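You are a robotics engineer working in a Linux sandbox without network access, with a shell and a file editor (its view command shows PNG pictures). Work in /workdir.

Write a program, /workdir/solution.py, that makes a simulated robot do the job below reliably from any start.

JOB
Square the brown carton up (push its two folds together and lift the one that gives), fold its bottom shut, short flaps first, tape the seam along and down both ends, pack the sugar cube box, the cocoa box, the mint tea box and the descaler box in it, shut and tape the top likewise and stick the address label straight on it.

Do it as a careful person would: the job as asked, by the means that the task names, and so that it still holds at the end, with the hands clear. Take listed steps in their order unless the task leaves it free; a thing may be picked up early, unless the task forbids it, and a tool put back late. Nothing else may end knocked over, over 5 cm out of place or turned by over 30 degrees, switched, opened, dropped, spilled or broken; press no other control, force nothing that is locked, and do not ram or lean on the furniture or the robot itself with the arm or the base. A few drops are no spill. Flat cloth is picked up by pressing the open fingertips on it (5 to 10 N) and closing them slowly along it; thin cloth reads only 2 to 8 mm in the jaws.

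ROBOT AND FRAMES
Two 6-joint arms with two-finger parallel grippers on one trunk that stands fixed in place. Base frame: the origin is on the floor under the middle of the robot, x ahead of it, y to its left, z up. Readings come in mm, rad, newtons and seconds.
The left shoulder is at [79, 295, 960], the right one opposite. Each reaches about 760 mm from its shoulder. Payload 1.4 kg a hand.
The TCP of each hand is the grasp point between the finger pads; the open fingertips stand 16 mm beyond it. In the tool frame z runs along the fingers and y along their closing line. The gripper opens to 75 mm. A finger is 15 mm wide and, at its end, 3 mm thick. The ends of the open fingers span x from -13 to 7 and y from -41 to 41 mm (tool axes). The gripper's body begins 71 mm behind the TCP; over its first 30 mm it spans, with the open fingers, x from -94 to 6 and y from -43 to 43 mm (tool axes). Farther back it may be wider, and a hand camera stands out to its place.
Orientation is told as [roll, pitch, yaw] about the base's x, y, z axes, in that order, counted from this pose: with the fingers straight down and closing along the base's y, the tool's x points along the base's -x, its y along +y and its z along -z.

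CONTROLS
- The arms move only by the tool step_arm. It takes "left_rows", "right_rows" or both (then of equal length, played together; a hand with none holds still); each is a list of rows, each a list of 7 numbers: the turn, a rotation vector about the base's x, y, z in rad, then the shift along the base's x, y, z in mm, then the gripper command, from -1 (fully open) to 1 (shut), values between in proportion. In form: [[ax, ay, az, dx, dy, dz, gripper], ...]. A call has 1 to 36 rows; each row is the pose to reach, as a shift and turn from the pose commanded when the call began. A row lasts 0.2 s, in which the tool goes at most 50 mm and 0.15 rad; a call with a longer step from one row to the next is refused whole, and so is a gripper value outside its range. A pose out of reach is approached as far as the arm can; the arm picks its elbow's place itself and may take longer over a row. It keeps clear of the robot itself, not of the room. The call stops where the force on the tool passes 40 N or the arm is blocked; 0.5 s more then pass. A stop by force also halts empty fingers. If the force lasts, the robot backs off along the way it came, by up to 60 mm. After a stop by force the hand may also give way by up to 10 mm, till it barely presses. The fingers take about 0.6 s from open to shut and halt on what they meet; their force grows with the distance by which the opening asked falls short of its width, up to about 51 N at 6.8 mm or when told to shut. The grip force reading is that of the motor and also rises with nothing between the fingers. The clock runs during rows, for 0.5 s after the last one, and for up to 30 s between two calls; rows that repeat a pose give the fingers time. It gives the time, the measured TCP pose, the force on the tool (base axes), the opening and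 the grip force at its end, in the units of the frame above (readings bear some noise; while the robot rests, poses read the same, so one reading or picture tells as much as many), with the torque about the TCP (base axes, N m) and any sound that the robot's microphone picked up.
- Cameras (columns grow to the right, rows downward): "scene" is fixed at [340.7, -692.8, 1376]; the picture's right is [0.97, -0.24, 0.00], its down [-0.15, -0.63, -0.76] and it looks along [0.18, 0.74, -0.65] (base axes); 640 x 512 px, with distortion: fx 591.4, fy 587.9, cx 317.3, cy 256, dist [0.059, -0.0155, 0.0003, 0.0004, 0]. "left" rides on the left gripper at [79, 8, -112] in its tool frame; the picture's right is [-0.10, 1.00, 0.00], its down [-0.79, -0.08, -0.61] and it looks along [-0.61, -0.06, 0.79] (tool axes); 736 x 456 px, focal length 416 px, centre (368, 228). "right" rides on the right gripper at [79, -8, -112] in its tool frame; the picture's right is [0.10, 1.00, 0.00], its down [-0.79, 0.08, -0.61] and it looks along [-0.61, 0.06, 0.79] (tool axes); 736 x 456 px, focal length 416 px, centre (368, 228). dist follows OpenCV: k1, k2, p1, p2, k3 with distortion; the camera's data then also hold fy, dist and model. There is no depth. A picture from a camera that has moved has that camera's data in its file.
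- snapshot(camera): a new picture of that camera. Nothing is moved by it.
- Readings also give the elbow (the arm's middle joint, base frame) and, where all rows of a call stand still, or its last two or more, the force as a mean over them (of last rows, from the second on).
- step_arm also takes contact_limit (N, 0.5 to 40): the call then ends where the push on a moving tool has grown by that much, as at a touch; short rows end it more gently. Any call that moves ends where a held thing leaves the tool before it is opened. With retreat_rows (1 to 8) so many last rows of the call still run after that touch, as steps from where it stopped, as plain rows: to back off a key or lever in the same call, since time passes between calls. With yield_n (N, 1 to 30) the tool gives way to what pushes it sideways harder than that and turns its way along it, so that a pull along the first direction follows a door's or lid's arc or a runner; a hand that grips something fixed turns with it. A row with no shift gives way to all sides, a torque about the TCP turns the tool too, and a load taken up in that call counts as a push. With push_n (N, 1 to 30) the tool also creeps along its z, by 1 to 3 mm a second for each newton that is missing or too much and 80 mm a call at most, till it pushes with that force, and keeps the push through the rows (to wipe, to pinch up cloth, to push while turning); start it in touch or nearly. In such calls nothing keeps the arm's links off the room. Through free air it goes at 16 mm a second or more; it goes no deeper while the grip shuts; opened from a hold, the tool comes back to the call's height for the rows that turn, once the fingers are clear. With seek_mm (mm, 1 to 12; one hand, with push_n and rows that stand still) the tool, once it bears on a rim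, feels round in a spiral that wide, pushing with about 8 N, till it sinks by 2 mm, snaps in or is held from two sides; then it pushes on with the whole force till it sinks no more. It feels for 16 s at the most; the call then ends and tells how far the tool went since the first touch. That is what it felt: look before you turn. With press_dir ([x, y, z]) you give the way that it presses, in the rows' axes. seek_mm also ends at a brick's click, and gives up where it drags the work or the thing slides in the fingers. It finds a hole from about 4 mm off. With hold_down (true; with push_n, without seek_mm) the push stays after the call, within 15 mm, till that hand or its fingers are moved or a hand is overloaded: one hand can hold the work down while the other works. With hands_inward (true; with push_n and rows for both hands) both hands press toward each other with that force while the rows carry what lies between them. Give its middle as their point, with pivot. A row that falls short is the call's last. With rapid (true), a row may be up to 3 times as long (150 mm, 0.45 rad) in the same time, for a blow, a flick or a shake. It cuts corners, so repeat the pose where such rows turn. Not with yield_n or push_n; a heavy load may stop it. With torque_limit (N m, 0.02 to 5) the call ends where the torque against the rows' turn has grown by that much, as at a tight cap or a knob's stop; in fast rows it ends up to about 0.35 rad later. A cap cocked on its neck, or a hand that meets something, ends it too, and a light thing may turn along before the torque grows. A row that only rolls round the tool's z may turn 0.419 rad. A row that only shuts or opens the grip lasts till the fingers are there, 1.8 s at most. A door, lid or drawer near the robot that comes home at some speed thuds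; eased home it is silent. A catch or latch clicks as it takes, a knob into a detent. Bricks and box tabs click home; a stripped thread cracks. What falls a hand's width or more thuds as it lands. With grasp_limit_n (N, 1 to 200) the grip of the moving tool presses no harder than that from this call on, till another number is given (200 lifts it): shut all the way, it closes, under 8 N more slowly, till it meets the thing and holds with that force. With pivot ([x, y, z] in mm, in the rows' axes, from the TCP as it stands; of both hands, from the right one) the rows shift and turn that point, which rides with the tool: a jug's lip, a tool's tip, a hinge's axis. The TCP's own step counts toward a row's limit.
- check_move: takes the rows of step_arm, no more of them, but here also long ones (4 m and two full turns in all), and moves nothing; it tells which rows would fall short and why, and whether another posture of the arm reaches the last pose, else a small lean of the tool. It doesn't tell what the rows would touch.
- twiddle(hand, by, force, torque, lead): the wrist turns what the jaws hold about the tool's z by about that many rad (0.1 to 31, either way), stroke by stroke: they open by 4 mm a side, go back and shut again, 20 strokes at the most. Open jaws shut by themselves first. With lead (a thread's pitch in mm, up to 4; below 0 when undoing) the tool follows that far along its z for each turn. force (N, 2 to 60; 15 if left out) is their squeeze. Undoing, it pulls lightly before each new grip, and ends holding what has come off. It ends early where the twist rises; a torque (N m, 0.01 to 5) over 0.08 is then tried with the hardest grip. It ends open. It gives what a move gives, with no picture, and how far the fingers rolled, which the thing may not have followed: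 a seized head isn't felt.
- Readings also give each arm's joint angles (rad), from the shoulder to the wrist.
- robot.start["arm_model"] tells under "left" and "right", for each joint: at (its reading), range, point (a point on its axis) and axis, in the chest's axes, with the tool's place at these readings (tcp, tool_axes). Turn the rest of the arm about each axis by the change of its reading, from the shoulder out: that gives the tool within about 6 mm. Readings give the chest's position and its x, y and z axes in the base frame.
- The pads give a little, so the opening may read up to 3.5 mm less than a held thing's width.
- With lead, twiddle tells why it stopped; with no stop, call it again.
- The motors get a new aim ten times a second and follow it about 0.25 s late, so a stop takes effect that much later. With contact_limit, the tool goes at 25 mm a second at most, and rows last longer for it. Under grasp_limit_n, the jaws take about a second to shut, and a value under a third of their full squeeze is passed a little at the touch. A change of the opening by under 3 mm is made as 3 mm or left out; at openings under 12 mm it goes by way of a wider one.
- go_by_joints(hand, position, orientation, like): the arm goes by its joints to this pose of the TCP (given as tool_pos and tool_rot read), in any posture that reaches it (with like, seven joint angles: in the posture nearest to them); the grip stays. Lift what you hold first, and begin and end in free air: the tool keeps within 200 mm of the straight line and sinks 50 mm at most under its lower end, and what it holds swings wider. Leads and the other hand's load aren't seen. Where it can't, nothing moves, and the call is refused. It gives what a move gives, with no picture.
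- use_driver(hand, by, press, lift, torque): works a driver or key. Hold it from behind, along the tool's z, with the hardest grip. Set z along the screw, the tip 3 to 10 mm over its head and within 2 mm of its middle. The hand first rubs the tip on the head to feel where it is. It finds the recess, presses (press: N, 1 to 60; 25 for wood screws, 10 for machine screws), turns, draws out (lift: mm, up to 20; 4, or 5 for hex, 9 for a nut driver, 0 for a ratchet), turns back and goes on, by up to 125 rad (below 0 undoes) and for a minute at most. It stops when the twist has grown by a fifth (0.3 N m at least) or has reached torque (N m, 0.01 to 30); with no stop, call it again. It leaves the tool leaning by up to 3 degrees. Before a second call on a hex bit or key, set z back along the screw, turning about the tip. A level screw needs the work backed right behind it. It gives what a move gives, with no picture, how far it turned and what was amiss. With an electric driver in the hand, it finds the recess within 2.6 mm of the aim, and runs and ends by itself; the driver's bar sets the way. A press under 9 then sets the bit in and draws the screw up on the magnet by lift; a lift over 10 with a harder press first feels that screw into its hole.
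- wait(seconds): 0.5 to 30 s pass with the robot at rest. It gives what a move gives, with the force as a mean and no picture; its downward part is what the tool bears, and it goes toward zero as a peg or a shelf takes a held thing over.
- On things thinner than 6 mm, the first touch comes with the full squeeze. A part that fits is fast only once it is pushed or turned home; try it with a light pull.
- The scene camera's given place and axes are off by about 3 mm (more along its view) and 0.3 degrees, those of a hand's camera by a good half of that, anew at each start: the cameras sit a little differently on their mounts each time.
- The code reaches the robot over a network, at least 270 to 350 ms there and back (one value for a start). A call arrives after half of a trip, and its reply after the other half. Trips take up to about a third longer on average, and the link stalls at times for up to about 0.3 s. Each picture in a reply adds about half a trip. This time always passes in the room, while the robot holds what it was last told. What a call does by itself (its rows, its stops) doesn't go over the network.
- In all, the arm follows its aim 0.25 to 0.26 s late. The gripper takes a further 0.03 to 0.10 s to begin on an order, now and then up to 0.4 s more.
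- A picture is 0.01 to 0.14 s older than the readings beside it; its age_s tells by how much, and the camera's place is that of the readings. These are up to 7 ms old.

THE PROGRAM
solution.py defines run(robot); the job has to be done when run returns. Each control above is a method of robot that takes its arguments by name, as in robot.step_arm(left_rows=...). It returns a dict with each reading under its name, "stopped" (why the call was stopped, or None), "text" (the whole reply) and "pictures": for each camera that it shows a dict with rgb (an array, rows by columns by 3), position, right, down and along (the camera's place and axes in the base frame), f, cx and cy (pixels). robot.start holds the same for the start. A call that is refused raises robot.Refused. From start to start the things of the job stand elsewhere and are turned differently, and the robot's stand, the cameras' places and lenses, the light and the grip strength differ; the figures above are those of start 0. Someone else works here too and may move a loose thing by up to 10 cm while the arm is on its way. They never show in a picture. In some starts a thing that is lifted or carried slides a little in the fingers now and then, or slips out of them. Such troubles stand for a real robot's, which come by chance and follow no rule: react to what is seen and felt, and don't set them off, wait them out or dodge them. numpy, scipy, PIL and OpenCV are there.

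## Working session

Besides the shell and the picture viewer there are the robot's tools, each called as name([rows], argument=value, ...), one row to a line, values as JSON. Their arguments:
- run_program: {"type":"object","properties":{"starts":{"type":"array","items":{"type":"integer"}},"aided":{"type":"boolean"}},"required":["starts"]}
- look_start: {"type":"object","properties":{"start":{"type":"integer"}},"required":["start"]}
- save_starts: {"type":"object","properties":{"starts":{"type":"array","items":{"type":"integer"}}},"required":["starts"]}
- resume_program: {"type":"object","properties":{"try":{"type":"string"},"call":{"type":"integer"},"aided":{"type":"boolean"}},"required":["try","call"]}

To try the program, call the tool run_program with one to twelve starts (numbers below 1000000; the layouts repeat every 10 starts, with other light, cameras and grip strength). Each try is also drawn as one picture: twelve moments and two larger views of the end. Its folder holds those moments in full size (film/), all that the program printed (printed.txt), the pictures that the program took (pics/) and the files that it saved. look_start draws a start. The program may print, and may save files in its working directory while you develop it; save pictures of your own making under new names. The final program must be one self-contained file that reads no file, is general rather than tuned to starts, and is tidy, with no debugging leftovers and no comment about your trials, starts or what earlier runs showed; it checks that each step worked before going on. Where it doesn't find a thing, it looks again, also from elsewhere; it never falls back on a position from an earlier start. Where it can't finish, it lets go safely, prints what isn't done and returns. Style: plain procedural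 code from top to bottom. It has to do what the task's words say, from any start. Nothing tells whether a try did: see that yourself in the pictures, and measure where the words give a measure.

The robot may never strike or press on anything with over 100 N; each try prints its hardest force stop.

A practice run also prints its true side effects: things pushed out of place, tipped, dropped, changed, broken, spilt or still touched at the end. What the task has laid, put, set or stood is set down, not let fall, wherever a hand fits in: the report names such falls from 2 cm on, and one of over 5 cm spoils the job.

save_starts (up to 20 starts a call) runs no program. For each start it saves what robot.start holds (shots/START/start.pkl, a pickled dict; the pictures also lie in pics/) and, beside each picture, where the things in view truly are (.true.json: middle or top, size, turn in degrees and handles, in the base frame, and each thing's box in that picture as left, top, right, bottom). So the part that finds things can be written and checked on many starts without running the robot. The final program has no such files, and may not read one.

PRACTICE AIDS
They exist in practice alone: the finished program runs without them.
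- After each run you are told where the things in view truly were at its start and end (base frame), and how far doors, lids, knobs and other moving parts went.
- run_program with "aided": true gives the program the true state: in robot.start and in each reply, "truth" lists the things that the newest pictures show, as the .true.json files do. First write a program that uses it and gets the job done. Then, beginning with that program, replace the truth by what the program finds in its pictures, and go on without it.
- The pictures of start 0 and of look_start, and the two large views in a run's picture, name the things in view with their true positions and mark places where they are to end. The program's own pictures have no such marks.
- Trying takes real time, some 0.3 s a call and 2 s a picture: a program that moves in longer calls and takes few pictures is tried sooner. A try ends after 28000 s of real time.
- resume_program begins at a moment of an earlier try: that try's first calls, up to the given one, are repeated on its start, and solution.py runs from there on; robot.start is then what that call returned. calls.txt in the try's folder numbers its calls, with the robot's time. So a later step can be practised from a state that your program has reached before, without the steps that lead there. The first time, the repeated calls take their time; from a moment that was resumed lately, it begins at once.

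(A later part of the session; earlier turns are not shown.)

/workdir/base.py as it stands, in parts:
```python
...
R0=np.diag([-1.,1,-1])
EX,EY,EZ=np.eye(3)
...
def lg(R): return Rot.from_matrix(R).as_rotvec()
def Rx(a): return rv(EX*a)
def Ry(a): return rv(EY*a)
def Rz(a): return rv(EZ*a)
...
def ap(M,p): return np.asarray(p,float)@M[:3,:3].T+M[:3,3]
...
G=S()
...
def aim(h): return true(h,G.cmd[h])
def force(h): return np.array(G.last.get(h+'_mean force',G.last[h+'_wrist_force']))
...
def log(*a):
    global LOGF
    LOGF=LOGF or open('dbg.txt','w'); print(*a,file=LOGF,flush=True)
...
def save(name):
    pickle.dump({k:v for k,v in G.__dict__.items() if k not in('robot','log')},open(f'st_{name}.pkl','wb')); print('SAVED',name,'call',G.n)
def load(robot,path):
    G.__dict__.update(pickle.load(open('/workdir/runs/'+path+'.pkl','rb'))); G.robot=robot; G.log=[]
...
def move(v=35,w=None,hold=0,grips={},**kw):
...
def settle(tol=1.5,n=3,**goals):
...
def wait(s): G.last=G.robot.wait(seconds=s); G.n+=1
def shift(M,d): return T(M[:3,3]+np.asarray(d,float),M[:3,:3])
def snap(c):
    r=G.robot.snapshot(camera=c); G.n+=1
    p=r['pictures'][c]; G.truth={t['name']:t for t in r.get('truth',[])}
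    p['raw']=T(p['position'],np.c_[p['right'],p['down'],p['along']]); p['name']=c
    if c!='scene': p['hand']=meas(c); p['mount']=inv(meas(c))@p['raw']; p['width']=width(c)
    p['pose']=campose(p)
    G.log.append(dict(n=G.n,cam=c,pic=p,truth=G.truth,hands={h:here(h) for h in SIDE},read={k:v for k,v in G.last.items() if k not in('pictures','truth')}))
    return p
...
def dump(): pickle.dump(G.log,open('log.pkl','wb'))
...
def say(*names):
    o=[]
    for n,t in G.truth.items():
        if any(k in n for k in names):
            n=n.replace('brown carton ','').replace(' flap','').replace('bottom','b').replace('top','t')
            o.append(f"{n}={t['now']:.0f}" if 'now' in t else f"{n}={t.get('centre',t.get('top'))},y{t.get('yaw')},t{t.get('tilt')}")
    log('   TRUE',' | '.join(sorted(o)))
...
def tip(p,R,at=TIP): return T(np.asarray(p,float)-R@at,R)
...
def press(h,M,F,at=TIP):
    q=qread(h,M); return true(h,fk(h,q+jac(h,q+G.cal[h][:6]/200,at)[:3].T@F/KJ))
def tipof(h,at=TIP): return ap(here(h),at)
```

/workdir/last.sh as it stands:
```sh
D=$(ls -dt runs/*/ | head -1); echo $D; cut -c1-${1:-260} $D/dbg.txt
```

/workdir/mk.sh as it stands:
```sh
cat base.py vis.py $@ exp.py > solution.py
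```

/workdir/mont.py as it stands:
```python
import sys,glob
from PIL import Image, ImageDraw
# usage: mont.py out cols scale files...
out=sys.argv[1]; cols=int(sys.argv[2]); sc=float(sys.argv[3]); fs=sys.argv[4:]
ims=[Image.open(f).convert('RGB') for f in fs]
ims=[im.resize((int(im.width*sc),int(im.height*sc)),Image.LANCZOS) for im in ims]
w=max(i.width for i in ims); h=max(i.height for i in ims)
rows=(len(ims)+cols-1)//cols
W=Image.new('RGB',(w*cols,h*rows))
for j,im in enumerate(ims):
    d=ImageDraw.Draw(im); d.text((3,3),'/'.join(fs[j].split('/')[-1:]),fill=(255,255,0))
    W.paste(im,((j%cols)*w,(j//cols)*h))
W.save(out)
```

resume_program(try="007_start2", call=58, aided=true)

```text
start 2: the program ran to its end; ended at 120 s after 12 calls; force stops 0; side effects: parcel is still touched; parcel right is still touched; picture: runs/008_start2/film.png
truly, at the start (base frame, mm): brown carton middle [455.0, 44.0, 752.0], turned -90.0 degrees; sugar cube box middle [360.0, 244.0, 768.0], turned 0.0 degrees; brown carton inside top [410.0, 44.0, 828.0], turned -90.0 degrees; cocoa box middle [360.0, 344.0, 770.0], turned 0.0 degrees; mint tea box middle [485.0, 244.0, 770.0], turned 0.0 degrees; descaler box middle [485.0, 344.0, 765.0], turned 0.0 degrees; address label middle [614.0, 269.0, 825.0], turned -90.0 degrees; brown carton front bottom flap middle [366.0, 44.0, 752.0], turned to 0.0 degrees (shut 90.0, open 0.0); brown carton left bottom flap middle [370.0, 74.0, 758.0], turned to 0.0 degrees (shut 90.0, open 0.0); brown carton back bottom flap middle [366.0, -106.0, 761.0], turned to 0.0 degrees (shut 90.0, open 0.0); brown carton right bottom flap middle [370.0, -136.0, 754.0], turned to -0.0 degrees (shut 90.0, open 0.0);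 brown carton left wall middle [455.0, 74.0, 758.0], turned to 2.0 degrees (shut 90.0, open 0.0); brown carton back wall middle [455.0, -106.0, 761.0], turned to 178.0 degrees (shut 90.0, open 0.0); brown carton right wall middle [455.0, -136.0, 754.0], turned to 2.0 degrees (shut 90.0, open 0.0); brown carton left top flap middle [540.0, 74.0, 758.0], turned to 0.0 degrees (shut 90.0, open 0.0); brown carton front top flap middle [544.0, 44.0, 752.0], turned to 0.0 degrees (shut 90.0, open 0.0)
truly, at the end (base frame, mm): brown carton middle [454.0, 43.0, 752.0], turned -90.0 degrees; sugar cube box middle [360.0, 244.0, 768.0], turned 0.0 degrees; brown carton inside top [410.0, 43.0, 829.0], turned -90.0 degrees; cocoa box middle [360.0, 344.0, 770.0], turned 0.0 degrees; mint tea box middle [485.0, 244.0, 770.0], turned 0.0 degrees; descaler box middle [485.0, 344.0, 765.0], turned 0.0 degrees; address label middle [614.0, 269.0, 825.0], turned -90.0 degrees; brown carton left wall middle [454.0, 73.0, 758.0], turned to 2.0 degrees (shut 90.0, open 0.0); brown carton right wall middle [454.0, -138.0, 755.0], turned to 2.0 degrees (shut 90.0, open 0.0); brown carton back wall middle [454.0, -107.0, 761.0], turned to 178.0 degrees (shut 90.0, open 0.0); brown carton right bottom flap middle [369.0, -137.0, 755.0], turned to -0.0 degrees (shut 90.0, open 0.0); brown carton left bottom flap middle [369.0, 73.0, 758.0], turned to 0.0 degrees (shut 90.0, open 0.0); brown carton left top flap middle [539.0, 73.0, 758.0], turned to 0.0 degrees (shut 90.0, open 0.0); red tape gun middle [479.0, -331.0, 779.0], turned 0.0 degrees; brown carton back bottom flap middle [365.0, -107.0, 761.0], turned to 0.0 degrees (shut 90.0, open 0.0); brown carton front bottom flap middle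 [366.0, 43.0, 752.0], turned to 0.0 degrees (shut 90.0, open 0.0)
truly, parts that move: brown carton front bottom flap turns from 90 (shut) to 0 (open) degrees: 0 at the start, 0 to 0 on the way, 0 at the end; brown carton left bottom flap turns from 90 (shut) to 0 (open) degrees: 0 at the start, 0 to 0 on the way, 0 at the end; brown carton back bottom flap turns from 90 (shut) to 0 (open) degrees: 0 at the start, 0 to 0 on the way, 0 at the end; brown carton right bottom flap turns from 90 (shut) to 0 (open) degrees: -0 at the start, -0 to -0 on the way, -0 at the end; brown carton left wall turns from 90 (shut) to 0 (open) degrees: 2 at the start, 2 to 2 on the way, 2 at the end; brown carton back wall turns from 90 (shut) to 0 (open) degrees: 178 at the start, 178 to 178 on the way, 178 at the end; brown carton right wall turns from 90 (shut) to 0 (open) degrees: 2 at the start, 2 to 2 on the way, 2 at the end; brown carton left top flap turns from 90 (shut) to 0 (open) degrees: 0 at the start, 0 to 0 on the way, 0 at the end
```

```bash
cd /workdir; sh last.sh
```

```text
runs/008_start2/
[452.4 153.1 750. ] [ 455.  -209.4  750. ]
#59 t=106.5 L [446.9 155.9 766.2] e=[  1.1  44.6 -16.6] r=[9.5 0.5 3. ] F=[0.2 8.7 0. ] w=0.0/38.6; R [ 449.8 -212.   764.7] e=[  4.3 -44.7 -13.3] r=[-9.7 -0.7 -2. ] F=[ 1.1 -9.3 -0.2] w=0.0/38.2; 
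   TRUE back wall=178 | inside=[410.0, 44.0, 829.0],y-90.0,tNone | left wall=2 | right wall=2
[452.2 150.7 751.7] [ 455.1 -206.9  750.2]
#61 t=109.2 L [446.9 154.  766.3] e=[  4.1  64.9 -27.3] r=[14.2  0.4  4.8] F=[-0.3 14.3  0.2] w=0.0/38.0; R [ 449.2 -210.6  765.2] e=[  7.6 -65.7 -21.3] r=[-14.3  -1.5  -2.9] F=[  2.9 -14.3  -0.4] w=0.0/38.6; 
   TRUE back wall=178 | inside=[410.0, 44.0, 829.0],y-90.0,tNone | left wall=2 | right wall=2
[452.2 148.7 751.9] [ 454.5 -205.3  750.8]
#63 t=111.9 L [446.9 152.4 766.8] e=[  8.5  84.6 -38.7] r=[18.8  0.1  6.8] F=[-1.1 19.   0.1] w=0.0/38.1; R [ 449.2 -209.2  765.4] e=[ 12.6 -85.8 -30.8] r=[-18.9  -2.5  -4. ] F=[  2.4 -19.3   0.3] w=0.0/37.9; 
   TRUE back wall=178 | inside=[410.0, 44.0, 829.0],y-90.0,tNone | left wall=2 | right wall=2
[452.1 147.  752.4] [ 454.5 -203.8  750.9]
#65 t=114.6 L [447.  150.8 767.2] e=[ 14.5 102.9 -51.1] r=[23.5 -0.5  8.9] F=[ 0.9 22.8  0.9] w=0.0/37.6; R [ 449.1 -207.5  765.7] e=[  18.4 -104.6  -41. ] r=[-23.4  -3.6  -5.2] F=[  2.8 -23.8   0.4] w=0.0/38.7; 
   TRUE back wall=178 | inside=[410.0, 44.0, 829.0],y-90.0,tNone | left wall=2 | right wall=2
[452.2 145.3 752.8] [ 454.4 -202.1  751.3]
#67 t=117.2 L [447.  149.3 767.6] e=[ 21.9 120.  -64.1] r=[27.9 -1.4 11.3] F=[-0.2 27.7 -0.2] w=0.0/37.8; R [ 449.3 -205.8  766.1] e=[  25.6 -122.1  -52.2] r=[-27.9  -4.9  -6.5] F=[ -1.1 -28.1   0.3] w=0.0/38.4; 
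   TRUE back wall=178 | inside=[410.0, 44.0, 829.0],y-90.0,tNone | left wall=2 | right wall=2
[452.3 143.7 753.3] [ 454.6 -200.3  751.7]
#69 t=119.2 L [446.2 159.  765.1] e=[ 30.  146.7 -81. ] r=[36.9 -3.7 13.1] F=[ 0.7  2.  -2.4] w=0.0/38.5; R [ 445.1 -217.4  762. ] e=[  29.  -151.8  -68.1] r=[-37.7  -6.8  -6.5] F=[ 0.7 -4.1  3.4] w=0.0/38.4; ['stops so far: 1', 'stopped in row 4 (right hand):
   TRUE back wall=178 | inside=[410.0, 43.0, 829.0],y-90.0,tNone | left wall=2 | right wall=2
[451.5 154.5 750.4] [ 450.2 -213.2  747.2]
```

```bash
cd /workdir; tail -3 runs/008_start2/dbg.txt | head -1 | cut -c230-; cat > exp.py <<'EOF'
def run(robot):
    load(robot,'007_start2/st_sq'); C=G.TC; U=C[:3,0]
    B=Rz(lg(C[:3,:3])[2]+np.pi/2); P=lambda u,z,w=0: ap(C,[u,w,z])
    for tl,zl,tr,zr in [(0.35,2,-0.05,4),(0.35,2,0.35,9.5),(0.0,2,-0.05,4)]:
        log('TRIAL',tl,zl,tr,zr)
        RL=B@Rx(-tl)@Ry(-0.15)@R0; RR=B@Rx(tr)@Ry(-0.15)@R0
        l=tip(P(-118,zl),RL); r=tip(P(268,zr),RR)
        move(left=l,right=r,v=10,quiet=True); settle(left=l,right=r,tol=1)
        al,ar=aim('left'),aim('right')
        l,r=shift(al,U*11),shift(ar,-U*11); move(left=l,right=r,v=4,quiet=True)
        done=False
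        for F,dz in ((8,0),(16,0),(16,10),(16,20),(24,20)):
            move(left=press('left',l,U*F),right=press('right',shift(r,EZ*dz),-U*F),v=8,hold=3,quiet=True)
            snap('scene'); say('wall','carton inside'); log(F,dz,tipof('left'),tipof('right'),force('left'),force('right'))
            if G.truth['brown carton left wall']['now']>8: done=True; break
        if done: break
        move(left=[l,al],right=[r,ar],v=10,quiet=True)
    dump()
EOF
sh mk.sh
```

```text
'stopped in row 4 (right hand): the arm was blocked; the commanded pose is now the measured one']
```

resume_program(try="007_start2", call=58, aided=true)

```text
start 2: the program ran to its end; ended at 180 s after 48 calls; force stops 0; side effects: parcel back is still touched; picture: runs/009_start2/film.png
truly, at the start (base frame, mm): brown carton middle [455.0, 44.0, 752.0], turned -90.0 degrees; sugar cube box middle [360.0, 244.0, 768.0], turned 0.0 degrees; brown carton inside top [410.0, 44.0, 828.0], turned -90.0 degrees; cocoa box middle [360.0, 344.0, 770.0], turned 0.0 degrees; mint tea box middle [485.0, 244.0, 770.0], turned 0.0 degrees; descaler box middle [485.0, 344.0, 765.0], turned 0.0 degrees; address label middle [614.0, 269.0, 825.0], turned -90.0 degrees; brown carton front bottom flap middle [366.0, 44.0, 752.0], turned to 0.0 degrees (shut 90.0, open 0.0); brown carton left bottom flap middle [370.0, 74.0, 758.0], turned to 0.0 degrees (shut 90.0, open 0.0); brown carton back bottom flap middle [366.0, -106.0, 761.0], turned to 0.0 degrees (shut 90.0, open 0.0); brown carton right bottom flap middle [370.0, -136.0, 754.0], turned to -0.0 degrees (shut 90.0, open 0.0); brown carton left wall middle [455.0, 74.0, 758.0], turned to 2.0 degrees (shut 90.0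, open 0.0); brown carton back wall middle [455.0, -106.0, 761.0], turned to 178.0 degrees (shut 90.0, open 0.0); brown carton right wall middle [455.0, -136.0, 754.0], turned to 2.0 degrees (shut 90.0, open 0.0); brown carton left top flap middle [540.0, 74.0, 758.0], turned to 0.0 degrees (shut 90.0, open 0.0); brown carton front top flap middle [544.0, 44.0, 752.0], turned to 0.0 degrees (shut 90.0, open 0.0)
truly, at the end (base frame, mm): brown carton middle [440.0, -24.0, 755.0], turned -84.0 degrees; sugar cube box middle [360.0, 244.0, 768.0], turned 0.0 degrees; cocoa box middle [360.0, 344.0, 770.0], turned 0.0 degrees; mint tea box middle [485.0, 244.0, 770.0], turned 0.0 degrees; address label middle [614.0, 269.0, 825.0], turned -90.0 degrees; brown carton right wall middle [458.0, -203.0, 752.0], turned to 2.0 degrees (shut 90.0, open 0.0); brown carton back wall middle [455.0, -173.0, 759.0], turned to 178.0 degrees (shut 90.0, open 0.0); brown carton right bottom flap middle [374.0, -211.0, 752.0], turned to 0.3 degrees (shut 90.0, open 0.0); brown carton back bottom flap middle [367.0, -182.0, 759.0], turned to 0.0 degrees (shut 90.0, open 0.0); brown carton back top flap middle [544.0, -164.0, 759.0], turned to 0.0 degrees (shut 90.0, open 0.0); red tape gun middle [480.0, -335.0, 779.0], turned -1.0 degrees; brown carton left wall middle [437.0, 6.0, 763.0], turned to 2.0 degrees (shut 90.0, open 0.0); brown carton left top flap middle [521.0, 15.0, 763.0], turned to 0.0 degrees (shut 90.0, open 0.0); brown carton left bottom flap middle [352.0, -2.0, 763.0], turned to 0.0 degrees (shut 90.0, open 0.0); brown carton front top flap middle [528.0, -14.0, 755.0], turned to 0.0 degrees (shut 90.0, open 0.0); brown carton front bottom flap middle [352.0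, -33.0, 755.0], turned to 0.1 degrees (shut 90.0, open 0.0)
truly, parts that move: brown carton front bottom flap turns from 90 (shut) to 0 (open) degrees: 0 at the start, 0 to 0.1 on the way, 0.1 at the end; brown carton left bottom flap turns from 90 (shut) to 0 (open) degrees: 0 at the start, 0 to 0 on the way, 0 at the end; brown carton back bottom flap turns from 90 (shut) to 0 (open) degrees: 0 at the start, 0 to 0 on the way, 0 at the end; brown carton right bottom flap turns from 90 (shut) to 0 (open) degrees: -0 at the start, -0 to 0.3 on the way, 0.3 at the end; brown carton left wall turns from 90 (shut) to 0 (open) degrees: 2 at the start, 2 to 6 on the way, 2 at the end; brown carton back wall turns from 90 (shut) to 0 (open) degrees: 178 at the start, 174 to 178 on the way, 178 at the end; brown carton right wall turns from 90 (shut) to 0 (open) degrees: 2 at the start, 2 to 6 on the way, 2 at the end; brown carton left top flap turns from 90 (shut) to 0 (open) degrees: 0 at the start, 0 to 0 on the way, 0 at the end
```

```bash
cd /workdir; sh last.sh
```

```text
runs/009_start2/
TRIAL 0.35 2 -0.05 4
   settled ('left', array([ 0.1, -0.4, -0.7])) ('right', array([0.6, 0.1, 2.2]))
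   TRUE back wall=178 | left wall=2 | right wall=2
8 0 [453.8 152.7 752.2] [ 455.9 -206.5  754.5] [-0.8  7.5  0.5] [-1.4 -8.8  0.5]
   TRUE back wall=178 | left wall=2 | right wall=2
16 0 [453.8 149.6 753. ] [ 455.9 -203.6  754.6] [-2.7 15.4  0.6] [ -0.6 -15.6   0.4]
   TRUE back wall=178 | left wall=2 | right wall=2
16 10 [453.8 149.6 753.1] [ 455.3 -203.8  755.1] [-2.4 15.1  0.1] [ -0.4 -15.3  -2.4]
   TRUE back wall=178 | left wall=2 | right wall=2
16 20 [453.9 149.6 753.1] [ 454.2 -203.7  761.4] [-2.1 14.9  0.2] [ -0.4 -15.7  -2.4]
   TRUE back wall=174 | left wall=6 | right wall=6
24 20 [453.2 146.9 753.8] [ 455.3 -200.5  765.3] [-1.8 22.7 -0.3] [  0.3 -23.2  -0.8]
TRIAL 0.35 2 0.35 9.5
   settled ('left', array([-0.6,  0. , -0.4])) ('right', array([-0.3, -0.2, -0.4]))
   TRUE back wall=178 | left wall=2 | right wall=2
8 0 [449.9 120.  762. ] [ 450.6 -174.   771.1] [-2.7  1.  -0.1] [ 0.4 -0.6 -1.3]
   TRUE back wall=178 | left wall=2 | right wall=2
16 0 [445.5  82.2 777.6] [ 442.7 -135.2  786.4] [-1.2  0.8 -1.3] [ 0.5 -0.7 -1.4]
   TRUE back wall=178 | left wall=2 | right wall=2
16 10 [445.7  82.  777.8] [ 445.2 -134.9  793.7] [-0.8  0.7 -0.8] [-0.5 -0.4 -2.3]
   TRUE back wall=178 | left wall=2 | right wall=2
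16 20 [445.9  81.9 778. ] [ 446.3 -134.7  804.4] [-0.5  0.6 -1.1] [ 0.5 -0.1 -2.9]
   TRUE back wall=178 | left wall=2 | right wall=2
24 20 [436.4  47.3 795.8] [434.5 -99.8 823. ] [-1.5  1.2 -1. ] [ 1.2 -0.6 -1.5]
TRIAL 0.0 2 -0.05 4
   settled ('left', array([-0.2, -0.2,  0.4])) ('right', array([ 0.9, -0.1,  1. ]))
   TRUE back wall=178 | left wall=2 | right wall=2
8 0 [455.  130.3 755. ] [ 454.4 -180.   756.1] [-4.2  5.3 -0.1] [-1.2 -3.1  2.9]
   TRUE back wall=178 | inside=[399.0, -24.0, 828.0],y-86.0,tNone | left wall=2 | right wall=2
16 0 [460.7  61.7 768.9] [ 459.  -119.1  763.7] [-1.7  1.   0.2] [ 0.4 -0.6  0.7]
   TRUE back wall=178 | inside=[399.0, -24.0, 828.0],y-86.0,tNone | left wall=2 | right wall=2
16 10 [460.9  61.6 769. ] [ 457.3 -119.4  764. ] [-1.8  0.9 -0.2] [ 1.6  0.1 -1.5]
   TRUE back wall=178 | inside=[399.0, -24.0, 828.0],y-86.0,tNone | left wall=2 | right wall=2
16 20 [461.   61.5 769.1] [ 454.4 -120.6  770.1] [-1.9  0.9  0.4] [-0.1 -0.1 -2.4]
   TRUE back wall=178 | inside=[399.0, -24.0, 828.0],y-86.0,tNone | left wall=2 | right wall=2
24 20 [457.8  16.8 783.9] [450.7 -76.1 786.6] [-1.9  1.7 -0.7] [-0.2 -0.2 -1.3]
```

```bash
cd /workdir; cat > exp.py <<'EOF'
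def ang():
    snap('scene'); t=G.truth
    for n in ('left wall','right wall'):
        if 'brown carton '+n in t: return t['brown carton '+n]['now']
    return 180-t['brown carton back wall']['now']
def run(robot):
    load(robot,'007_start2/st_sq'); C=G.TC; U=C[:3,0]
    B=Rz(lg(C[:3,:3])[2]+np.pi/2); P=lambda u,z,w=0: ap(C,[u,w,z])
    RL=B@Rx(-0.35)@Ry(-0.15)@R0; RR=B@Rx(-0.05)@Ry(-0.15)@R0
    l=tip(P(-118,2),RL); r=tip(P(268,3),RR)
    move(left=l,right=r,v=10,quiet=True); settle(left=l,right=r,tol=1)
    al,ar=aim('left'),aim('right')
    l,r=shift(al,U*11),shift(ar,-U*11); move(left=l,right=r,v=4,quiet=True)
    def arc(a): a=np.radians(a); return shift(r,U*150*(np.cos(a)-1)+EZ*150*(np.sin(a)-0.04))
    for F,a in ((22,2),(24,10),(18,15),(12,22),(6,35),(4,50),(3,65)):
        move(left=press('left',l,U*F),right=press('right',arc(a),-U*F),v=8,hold=2,quiet=True)
        log(F,a,ang(),tipof('left'),tipof('right'),force('left'),force('right')); say('carton inside')
    save('sq2')
    F=2
    for a in (50,35,20,65,80,90,75,60,45,90,100,80,60,45):
        M=arc(a); M=shift(M,-EZ*25) if a>0 else M
        move(left=press('left',l,U*F),right=press('right',M,-U*F),v=10,hold=2,quiet=True)
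        log(F,a,ang(),tipof('left'),tipof('right'),force('left'),force('right')); say('carton inside')
    dump()
EOF
sh mk.sh
```

```text
(no output)
```

resume_program(try="007_start2", call=58, aided=true)

```text
start 2: the program ran to its end; ended at 171 s after 47 calls; force stops 0; side effects: parcel back is still touched; parcel left is still touched; picture: runs/010_start2/film.png
truly, at the start (base frame, mm): brown carton middle [455.0, 44.0, 752.0], turned -90.0 degrees; sugar cube box middle [360.0, 244.0, 768.0], turned 0.0 degrees; brown carton inside top [410.0, 44.0, 828.0], turned -90.0 degrees; cocoa box middle [360.0, 344.0, 770.0], turned 0.0 degrees; mint tea box middle [485.0, 244.0, 770.0], turned 0.0 degrees; descaler box middle [485.0, 344.0, 765.0], turned 0.0 degrees; address label middle [614.0, 269.0, 825.0], turned -90.0 degrees; brown carton front bottom flap middle [366.0, 44.0, 752.0], turned to 0.0 degrees (shut 90.0, open 0.0); brown carton left bottom flap middle [370.0, 74.0, 758.0], turned to 0.0 degrees (shut 90.0, open 0.0); brown carton back bottom flap middle [366.0, -106.0, 761.0], turned to 0.0 degrees (shut 90.0, open 0.0); brown carton right bottom flap middle [370.0, -136.0, 754.0], turned to -0.0 degrees (shut 90.0, open 0.0); brown carton left wall middle [455.0, 74.0, 758.0], turned to 2.0 degrees (shut 90.0, open 0.0); brown carton back wall middle [455.0, -106.0, 761.0], turned to 178.0 degrees (shut 90.0, open 0.0); brown carton right wall middle [455.0, -136.0, 754.0], turned to 2.0 degrees (shut 90.0, open 0.0); brown carton left top flap middle [540.0, 74.0, 758.0], turned to 0.0 degrees (shut 90.0, open 0.0); brown carton front top flap middle [544.0, 44.0, 752.0], turned to 0.0 degrees (shut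 90.0, open 0.0)
truly, at the end (base frame, mm): brown carton middle [462.0, 49.0, 752.0], turned -92.0 degrees; sugar cube box middle [360.0, 244.0, 768.0], turned 0.0 degrees; brown carton inside top [417.0, 51.0, 828.0], turned -92.0 degrees; mint tea box middle [485.0, 244.0, 770.0], turned 0.0 degrees; address label middle [614.0, 269.0, 825.0], turned -90.0 degrees; brown carton left wall middle [463.0, 91.0, 795.0], turned to 32.0 degrees (shut 90.0, open 0.0); brown carton right wall middle [456.0, -121.0, 792.0], turned to 32.0 degrees (shut 90.0, open 0.0); brown carton left bottom flap middle [378.0, 94.0, 795.0], turned to 0.0 degrees (shut 90.0, open 0.0); brown carton back wall middle [457.0, -78.0, 835.0], turned to 148.0 degrees (shut 90.0, open 0.0); brown carton right bottom flap middle [371.0, -117.0, 792.0], turned to -0.0 degrees (shut 90.0, open 0.0); brown carton right top flap middle [540.0, -123.0, 792.0], turned to -0.0 degrees (shut 90.0, open 0.0); brown carton left top flap middle [548.0, 88.0, 795.0], turned to 0.0 degrees (shut 90.0, open 0.0); brown carton back bottom flap middle [368.0, -75.0, 835.0], turned to 0.0 degrees (shut 90.0, open 0.0); brown carton front bottom flap middle [373.0, 52.0, 752.0], turned to 0.1 degrees (shut 90.0, open 0.0); brown carton back top flap middle [546.0, -81.0, 835.0], turned to 0.0 degrees (shut 90.0, open 0.0); red tape gun middle [479.0, -331.0, 779.0], turned 0.0 degrees
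truly, parts that move: brown carton front bottom flap turns from 90 (shut) to 0 (open) degrees: 0 at the start, 0 to 0.2 on the way, 0.1 at the end; brown carton left bottom flap turns from 90 (shut) to 0 (open) degrees: 0 at the start, 0 to 0 on the way, 0 at the end; brown carton back bottom flap turns from 90 (shut) to 0 (open) degrees: 0 at the start, 0 to 0 on the way, 0 at the end; brown carton right bottom flap turns from 90 (shut) to 0 (open) degrees: -0 at the start, -0 to -0 on the way, -0 at the end; brown carton left wall turns from 90 (shut) to 0 (open) degrees: 2 at the start, 2 to 86.1 on the way, 32 at the end; brown carton back wall turns from 90 (shut) to 0 (open) degrees: 178 at the start, 93.9 to 178 on the way, 148 at the end; brown carton right wall turns from 90 (shut) to 0 (open) degrees: 2 at the start, 2 to 86.1 on the way, 32 at the end; brown carton left top flap turns from 90 (shut) to 0 (open) degrees: 0 at the start, 0 to 0 on the way, 0 at the end
SAVED sq2 call 77
```

```bash
cd /workdir; sh last.sh
```

```text
runs/010_start2/
   settled ('left', array([ 0.1, -0.4, -0.8])) ('right', array([2.1, 0.9, 2.6]))
22 2 2.1 [450.4 147.4 754. ] [ 454.1 -202.2  752.9] [ 0.9 21.1 -0.1] [ -2.6 -22.2   1.1]
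   TRUE 
24 10 5.0 [451.7 146.9 754.3] [ 454.7 -200.9  761.1] [-2.4 22.6 -0.5] [  0.7 -23.3  -1.7]
   TRUE 
18 15 11.3 [453.8 148.3 753.8] [ 455.6 -200.8  777.2] [ 1.4 16.2 -1.4] [  1.4 -17.4  -0.2]
   TRUE 
12 22 17.5 [453.6 151.3 753.1] [ 455.2 -198.5  792.9] [-2.6 11.3 -0.3] [  0.1 -12.3  -1. ]
   TRUE 
6 35 29.7 [454.3 154.8 751.8] [ 452.7 -186.2  822.3] [-0.9  5.6 -0.3] [-1.4 -7.2 -1.2]
   TRUE inside=[416.0, 47.0, 828.0],y-92.0,tNone
4 50 44.4 [454.4 156.3 751.3] [ 453.2 -162.9  854.5] [-0.4  4.2 -0.2] [-1.6 -5.8 -0.4]
   TRUE inside=[416.0, 47.0, 828.0],y-92.0,tNone
3 65 63.4 [454.2 156.4 751.1] [ 457.5 -124.2  884.6] [ 0.8  2.8 -0.4] [-6.8 -6.1 -0.9]
   TRUE 
2 50 37.0 [454.8 157.8 751. ] [ 455.5 -174.5  841. ] [-0.2  2.6  1.2] [ 5.7 -2.6  4. ]
   TRUE inside=[417.0, 48.0, 828.0],y-91.0,tNone
2 35 24.4 [454.8 157.7 751. ] [ 454.7 -191.3  812.4] [0.4 2.8 0.4] [ 1.1 -2.4  3.1]
   TRUE inside=[417.0, 49.0, 828.0],y-92.0,tNone
2 20 10.7 [454.8 157.7 751. ] [ 455.  -202.5  778.2] [0.6 2.7 0.4] [ 0.8 -1.5  2.5]
   TRUE 
2 65 47.5 [455.2 159.1 750.8] [ 453.3 -154.4  860.7] [0.2 3.3 1.4] [-3.9 -8.8  2.5]
   TRUE 
2 80 67.5 [455.2 159.3 750.8] [ 454.8 -111.8  888.2] [0.1 3.5 0.9] [-6.6 -9.4  4.9]
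   TRUE 
2 90 82.4 [455.2 159.4 750.8] [456.  -75.6 898.2] [0.4 3.7 1.1] [-6.6 -7.7  7. ]
   TRUE 
2 75 67.6 [455.2 159.2 750.8] [ 454.9 -111.8  888. ] [-0.1  2.9  0.1] [ 6.  -1.3 10.9]
   TRUE 
2 60 47.2 [455.2 159.2 750.8] [ 453.6 -155.7  859.8] [-0.2  3.1  0.8] [ 5.7 -2.8  6.1]
   TRUE 
2 45 31.6 [455.1 159.2 750.9] [ 453.1 -181.1  828.7] [0.1 3.6 1.1] [ 4.3 -2.   2.8]
   TRUE inside=[417.0, 50.0, 829.0],y-92.0,tNone
2 90 82.3 [455.4 160.3 750.7] [455.6 -75.5 898.3] [0.1 3.7 1.2] [-5.2 -7.4  7.9]
   TRUE 
2 100 86.1 [455.8 162.1 750.6] [455.4 -64.2 899.5] [-0.1  5.2  0.3] [ 3.3 -5.1 12.2]
   TRUE 
2 80 77.2 [455.6 160.2 750.9] [455.5 -87.5 895.9] [0.1 3.1 1. ] [ 1.7 -1.7 11.5]
   TRUE 
2 60 47.5 [455.5 159.5 751.3] [ 452.7 -154.7  859.4] [1.1 3.3 1.2] [ 6.4 -2.7  6.4]
   TRUE 
2 45 32.0 [455.5 159.4 751.3] [ 451.8 -180.7  827.9] [1.1 3.2 1.2] [ 4.9 -1.9  2.9]
   TRUE inside=[417.0, 51.0, 828.0],y-92.0,tNone
```

```bash
cd /workdir; cat > exp.py <<'EOF'
def ang():
    snap('scene'); t=G.truth
    for n in ('left wall','right wall'):
        if 'brown carton '+n in t: return t['brown carton '+n]['now']
    return 180-t['brown carton back wall']['now']
def run(robot):
    load(robot,'010_start2/st_sq2'); C=G.TC; U=C[:3,0]
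    B=Rz(lg(C[:3,:3])[2]+np.pi/2); P=lambda u,z,w=0: ap(C,[u,w,z])
    RL=B@Rx(-0.9)@Ry(-0.15)@R0; RR=B@Rx(0.6)@Ry(-0.3)@R0
    def pol(a,r): a=np.radians(a); return tip(P(100+r*np.cos(a),3+r*np.sin(a)),RR)
    move(right=shift(aim('right'),U*80),v=8); log('released',ang()); wait(5); log('later',ang())
    move(left=tip(P(-114,3),RL),v=10)
    move(right=[pol(30,200),pol(8,175),pol(8,120)],v=20)
    for amax in (90,105,120,135):
        move(right=[pol(a,120) for a in np.arange(30,amax+1,15)],v=15,hold=2,quiet=True)
        log('held',amax,ang(),force('right'),force('left')); say('carton')
        move(right=[pol(a,120) for a in np.arange(amax,14,-15)],v=15,hold=2,quiet=True)
        log('released',ang(),force('right')); wait(5); log('later',ang())
    save('sq3')
    dump()
EOF
sh mk.sh
```

```text
(no output)
```

resume_program(try="010_start2", call=77, aided=true)

```text
start 2: the program ran to its end; ended at 219 s after 30 calls; force stops 0; side effects: refill mint is still touched; picture: runs/011_start2/film.png
truly, at the start (base frame, mm): brown carton middle [455.0, 44.0, 752.0], turned -90.0 degrees; sugar cube box middle [360.0, 244.0, 768.0], turned 0.0 degrees; brown carton inside top [410.0, 44.0, 828.0], turned -90.0 degrees; cocoa box middle [360.0, 344.0, 770.0], turned 0.0 degrees; mint tea box middle [485.0, 244.0, 770.0], turned 0.0 degrees; descaler box middle [485.0, 344.0, 765.0], turned 0.0 degrees; address label middle [614.0, 269.0, 825.0], turned -90.0 degrees; brown carton front bottom flap middle [366.0, 44.0, 752.0], turned to 0.0 degrees (shut 90.0, open 0.0); brown carton left bottom flap middle [370.0, 74.0, 758.0], turned to 0.0 degrees (shut 90.0, open 0.0); brown carton back bottom flap middle [366.0, -106.0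, 761.0], turned to 0.0 degrees (shut 90.0, open 0.0); brown carton right bottom flap middle [370.0, -136.0, 754.0], turned to -0.0 degrees (shut 90.0, open 0.0); brown carton left wall middle [455.0, 74.0, 758.0], turned to 2.0 degrees (shut 90.0, open 0.0); brown carton back wall middle [455.0, -106.0, 761.0], turned to 178.0 degrees (shut 90.0, open 0.0); brown carton right wall middle [455.0, -136.0, 754.0], turned to 2.0 degrees (shut 90.0, open 0.0); brown carton left top flap middle [540.0, 74.0, 758.0], turned to 0.0 degrees (shut 90.0, open 0.0); brown carton front top flap middle [544.0, 44.0, 752.0], turned to 0.0 degrees (shut 90.0, open 0.0)
truly, at the end (base frame, mm): brown carton middle [467.0, 31.0, 752.0], turned -95.0 degrees; sugar cube box middle [360.0, 244.0, 768.0], turned 0.0 degrees; cocoa box middle [360.0, 344.0, 770.0], turned 0.0 degrees; mint tea box middle [486.0, 217.0, 775.0], turned -3.0 degrees; descaler box middle [485.0, 344.0, 765.0], turned 0.0 degrees; address label middle [614.0, 269.0, 825.0], turned -90.0 degrees; brown carton left wall middle [475.0, 130.0, 828.0], turned to 84.0 degrees (shut 90.0, open 0.0); brown carton left bottom flap middle [390.0, 136.0, 828.0], turned to 0.0 degrees (shut 90.0, open 0.0); brown carton right wall middle [458.0, -83.0, 828.0], turned to 84.0 degrees (shut 90.0, open 0.0); brown carton left top flap middle [560.0, 123.0, 828.0], turned to 0.0 degrees (shut 90.0, open 0.0); brown carton right bottom flap middle [373.0, -77.0, 828.0], turned to -0.0 degrees (shut 90.0, open 0.0); brown carton right top flap middle [543.0, -90.0, 828.0], turned to -0.0 degrees (shut 90.0, open 0.0); brown carton front bottom flap middle [378.0, 38.0, 752.0], turned to 0.1 degrees (shut 90.0, open 0.0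); red tape gun middle [479.0, -331.0, 779.0], turned 0.0 degrees; brown carton front top flap middle [556.0, 24.0, 752.0], turned to 1.1 degrees (shut 90.0, open 0.0); brown carton back wall middle [466.0, 15.0, 905.0], turned to 96.0 degrees (shut 90.0, open 0.0)
truly, parts that move: brown carton front bottom flap turns from 90 (shut) to 0 (open) degrees: 0 at the start, 0 to 0.2 on the way, 0.1 at the end; brown carton left bottom flap turns from 90 (shut) to 0 (open) degrees: 0 at the start, 0 to 0 on the way, 0 at the end; brown carton back bottom flap turns from 90 (shut) to 0 (open) degrees: 0 at the start, 0 to 0 on the way, 0 at the end; brown carton right bottom flap turns from 90 (shut) to 0 (open) degrees: -0 at the start, -0 to -0 on the way, -0 at the end; brown carton left wall turns from 90 (shut) to 0 (open) degrees: 2 at the start, 2 to 135 on the way, 84 at the end; brown carton back wall turns from 90 (shut) to 0 (open) degrees: 178 at the start, 45 to 178 on the way, 96 at the end; brown carton right wall turns from 90 (shut) to 0 (open) degrees: 2 at the start, 2 to 135 on the way, 84 at the end; brown carton left top flap turns from 90 (shut) to 0 (open) degrees: 0 at the start, 0 to 0 on the way, 0 at the end
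SAVED sq3 call 107
```

```bash
cd /workdir; sh last.sh; python3 mont.py tmp/m.png 4 0.5 $(ls runs/011_start2/pics/*scene.png)
```

```text
runs/011_start2/
#78 t=134.4 R [ 449.2 -184.6  890.8] e=[-1.4  0.5 -4.8] r=[-1.   0.9 -0.4] F=[4.8 1.2 1. ] w=0.0/38.5; 
released 19.9
later 19.9
#82 t=144.0 L [452.2 165.4 780. ] e=[ 1.2 -7.4 17.6] r=[-1.9 -0.1 -0.2] F=[-5.6 -2.5  7.9] w=0.0/38.6; 
#83 t=147.7 R [ 451.2 -182.3  788.1] e=[ 3.2 -2.3  6.4] r=[ 0.4 -0.8  0.2] F=[ 2.6 -0.8  0.7] w=0.0/39.3; 
held 90 68.1 [-4.1 -4.5  0.6] [-3.8  5.6  7.5]
   TRUE back b=0 | back t=0 | back wall=112 | brown carton=[463.0, 63.0, 763.0],y-95.0,t6 | front b=0 | left b=0 | left t=0 | left wall=68 | right b=-0 | right t=-0 | right wall=68
released 24.3 [0.3 0.9 2. ]
later 24.3
held 105 92.8 [-5.  -5.6  0.8] [-2.2  4.4  7.4]
   TRUE back b=0 | back t=0 | back wall=87 | brown carton=[465.0, 51.0, 760.0],y-94.0,t5 | front b=0 | left b=0 | left t=0 | left wall=93 | right b=-0 | right t=-0 | right wall=93
released 37.8 [0.5 0.5 1.8]
later 37.8
held 120 121.0 [-6.4 -7.   2. ] [-1.7  3.   6.3]
   TRUE back b=0 | back t=0 | back wall=59 | brown carton=[461.0, 34.0, 754.0],y-96.0,t1 | front b=0 | left b=0 | left t=0 | left wall=121 | right b=-0 | right t=-0 | right wall=121
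released 64.1 [-0.4  0.7  2.1]
later 64.1
held 135 135.0 [ -7.1 -12.2   6.4] [-1.6  6.7  7.1]
   TRUE back b=0 | back t=0 | back wall=45 | brown carton=[471.0, 26.0, 760.0],y-93.0,t5 | front b=0 | front t=1 | inside=[426.0, 23.0, 837.0],y-93.0,tNone | left b=0 | left t=0 | left wall=135 | right b=-0 | right t=-0 | right wall=135
released 84.0 [0.6 0.2 2.1]
later 84.0
```

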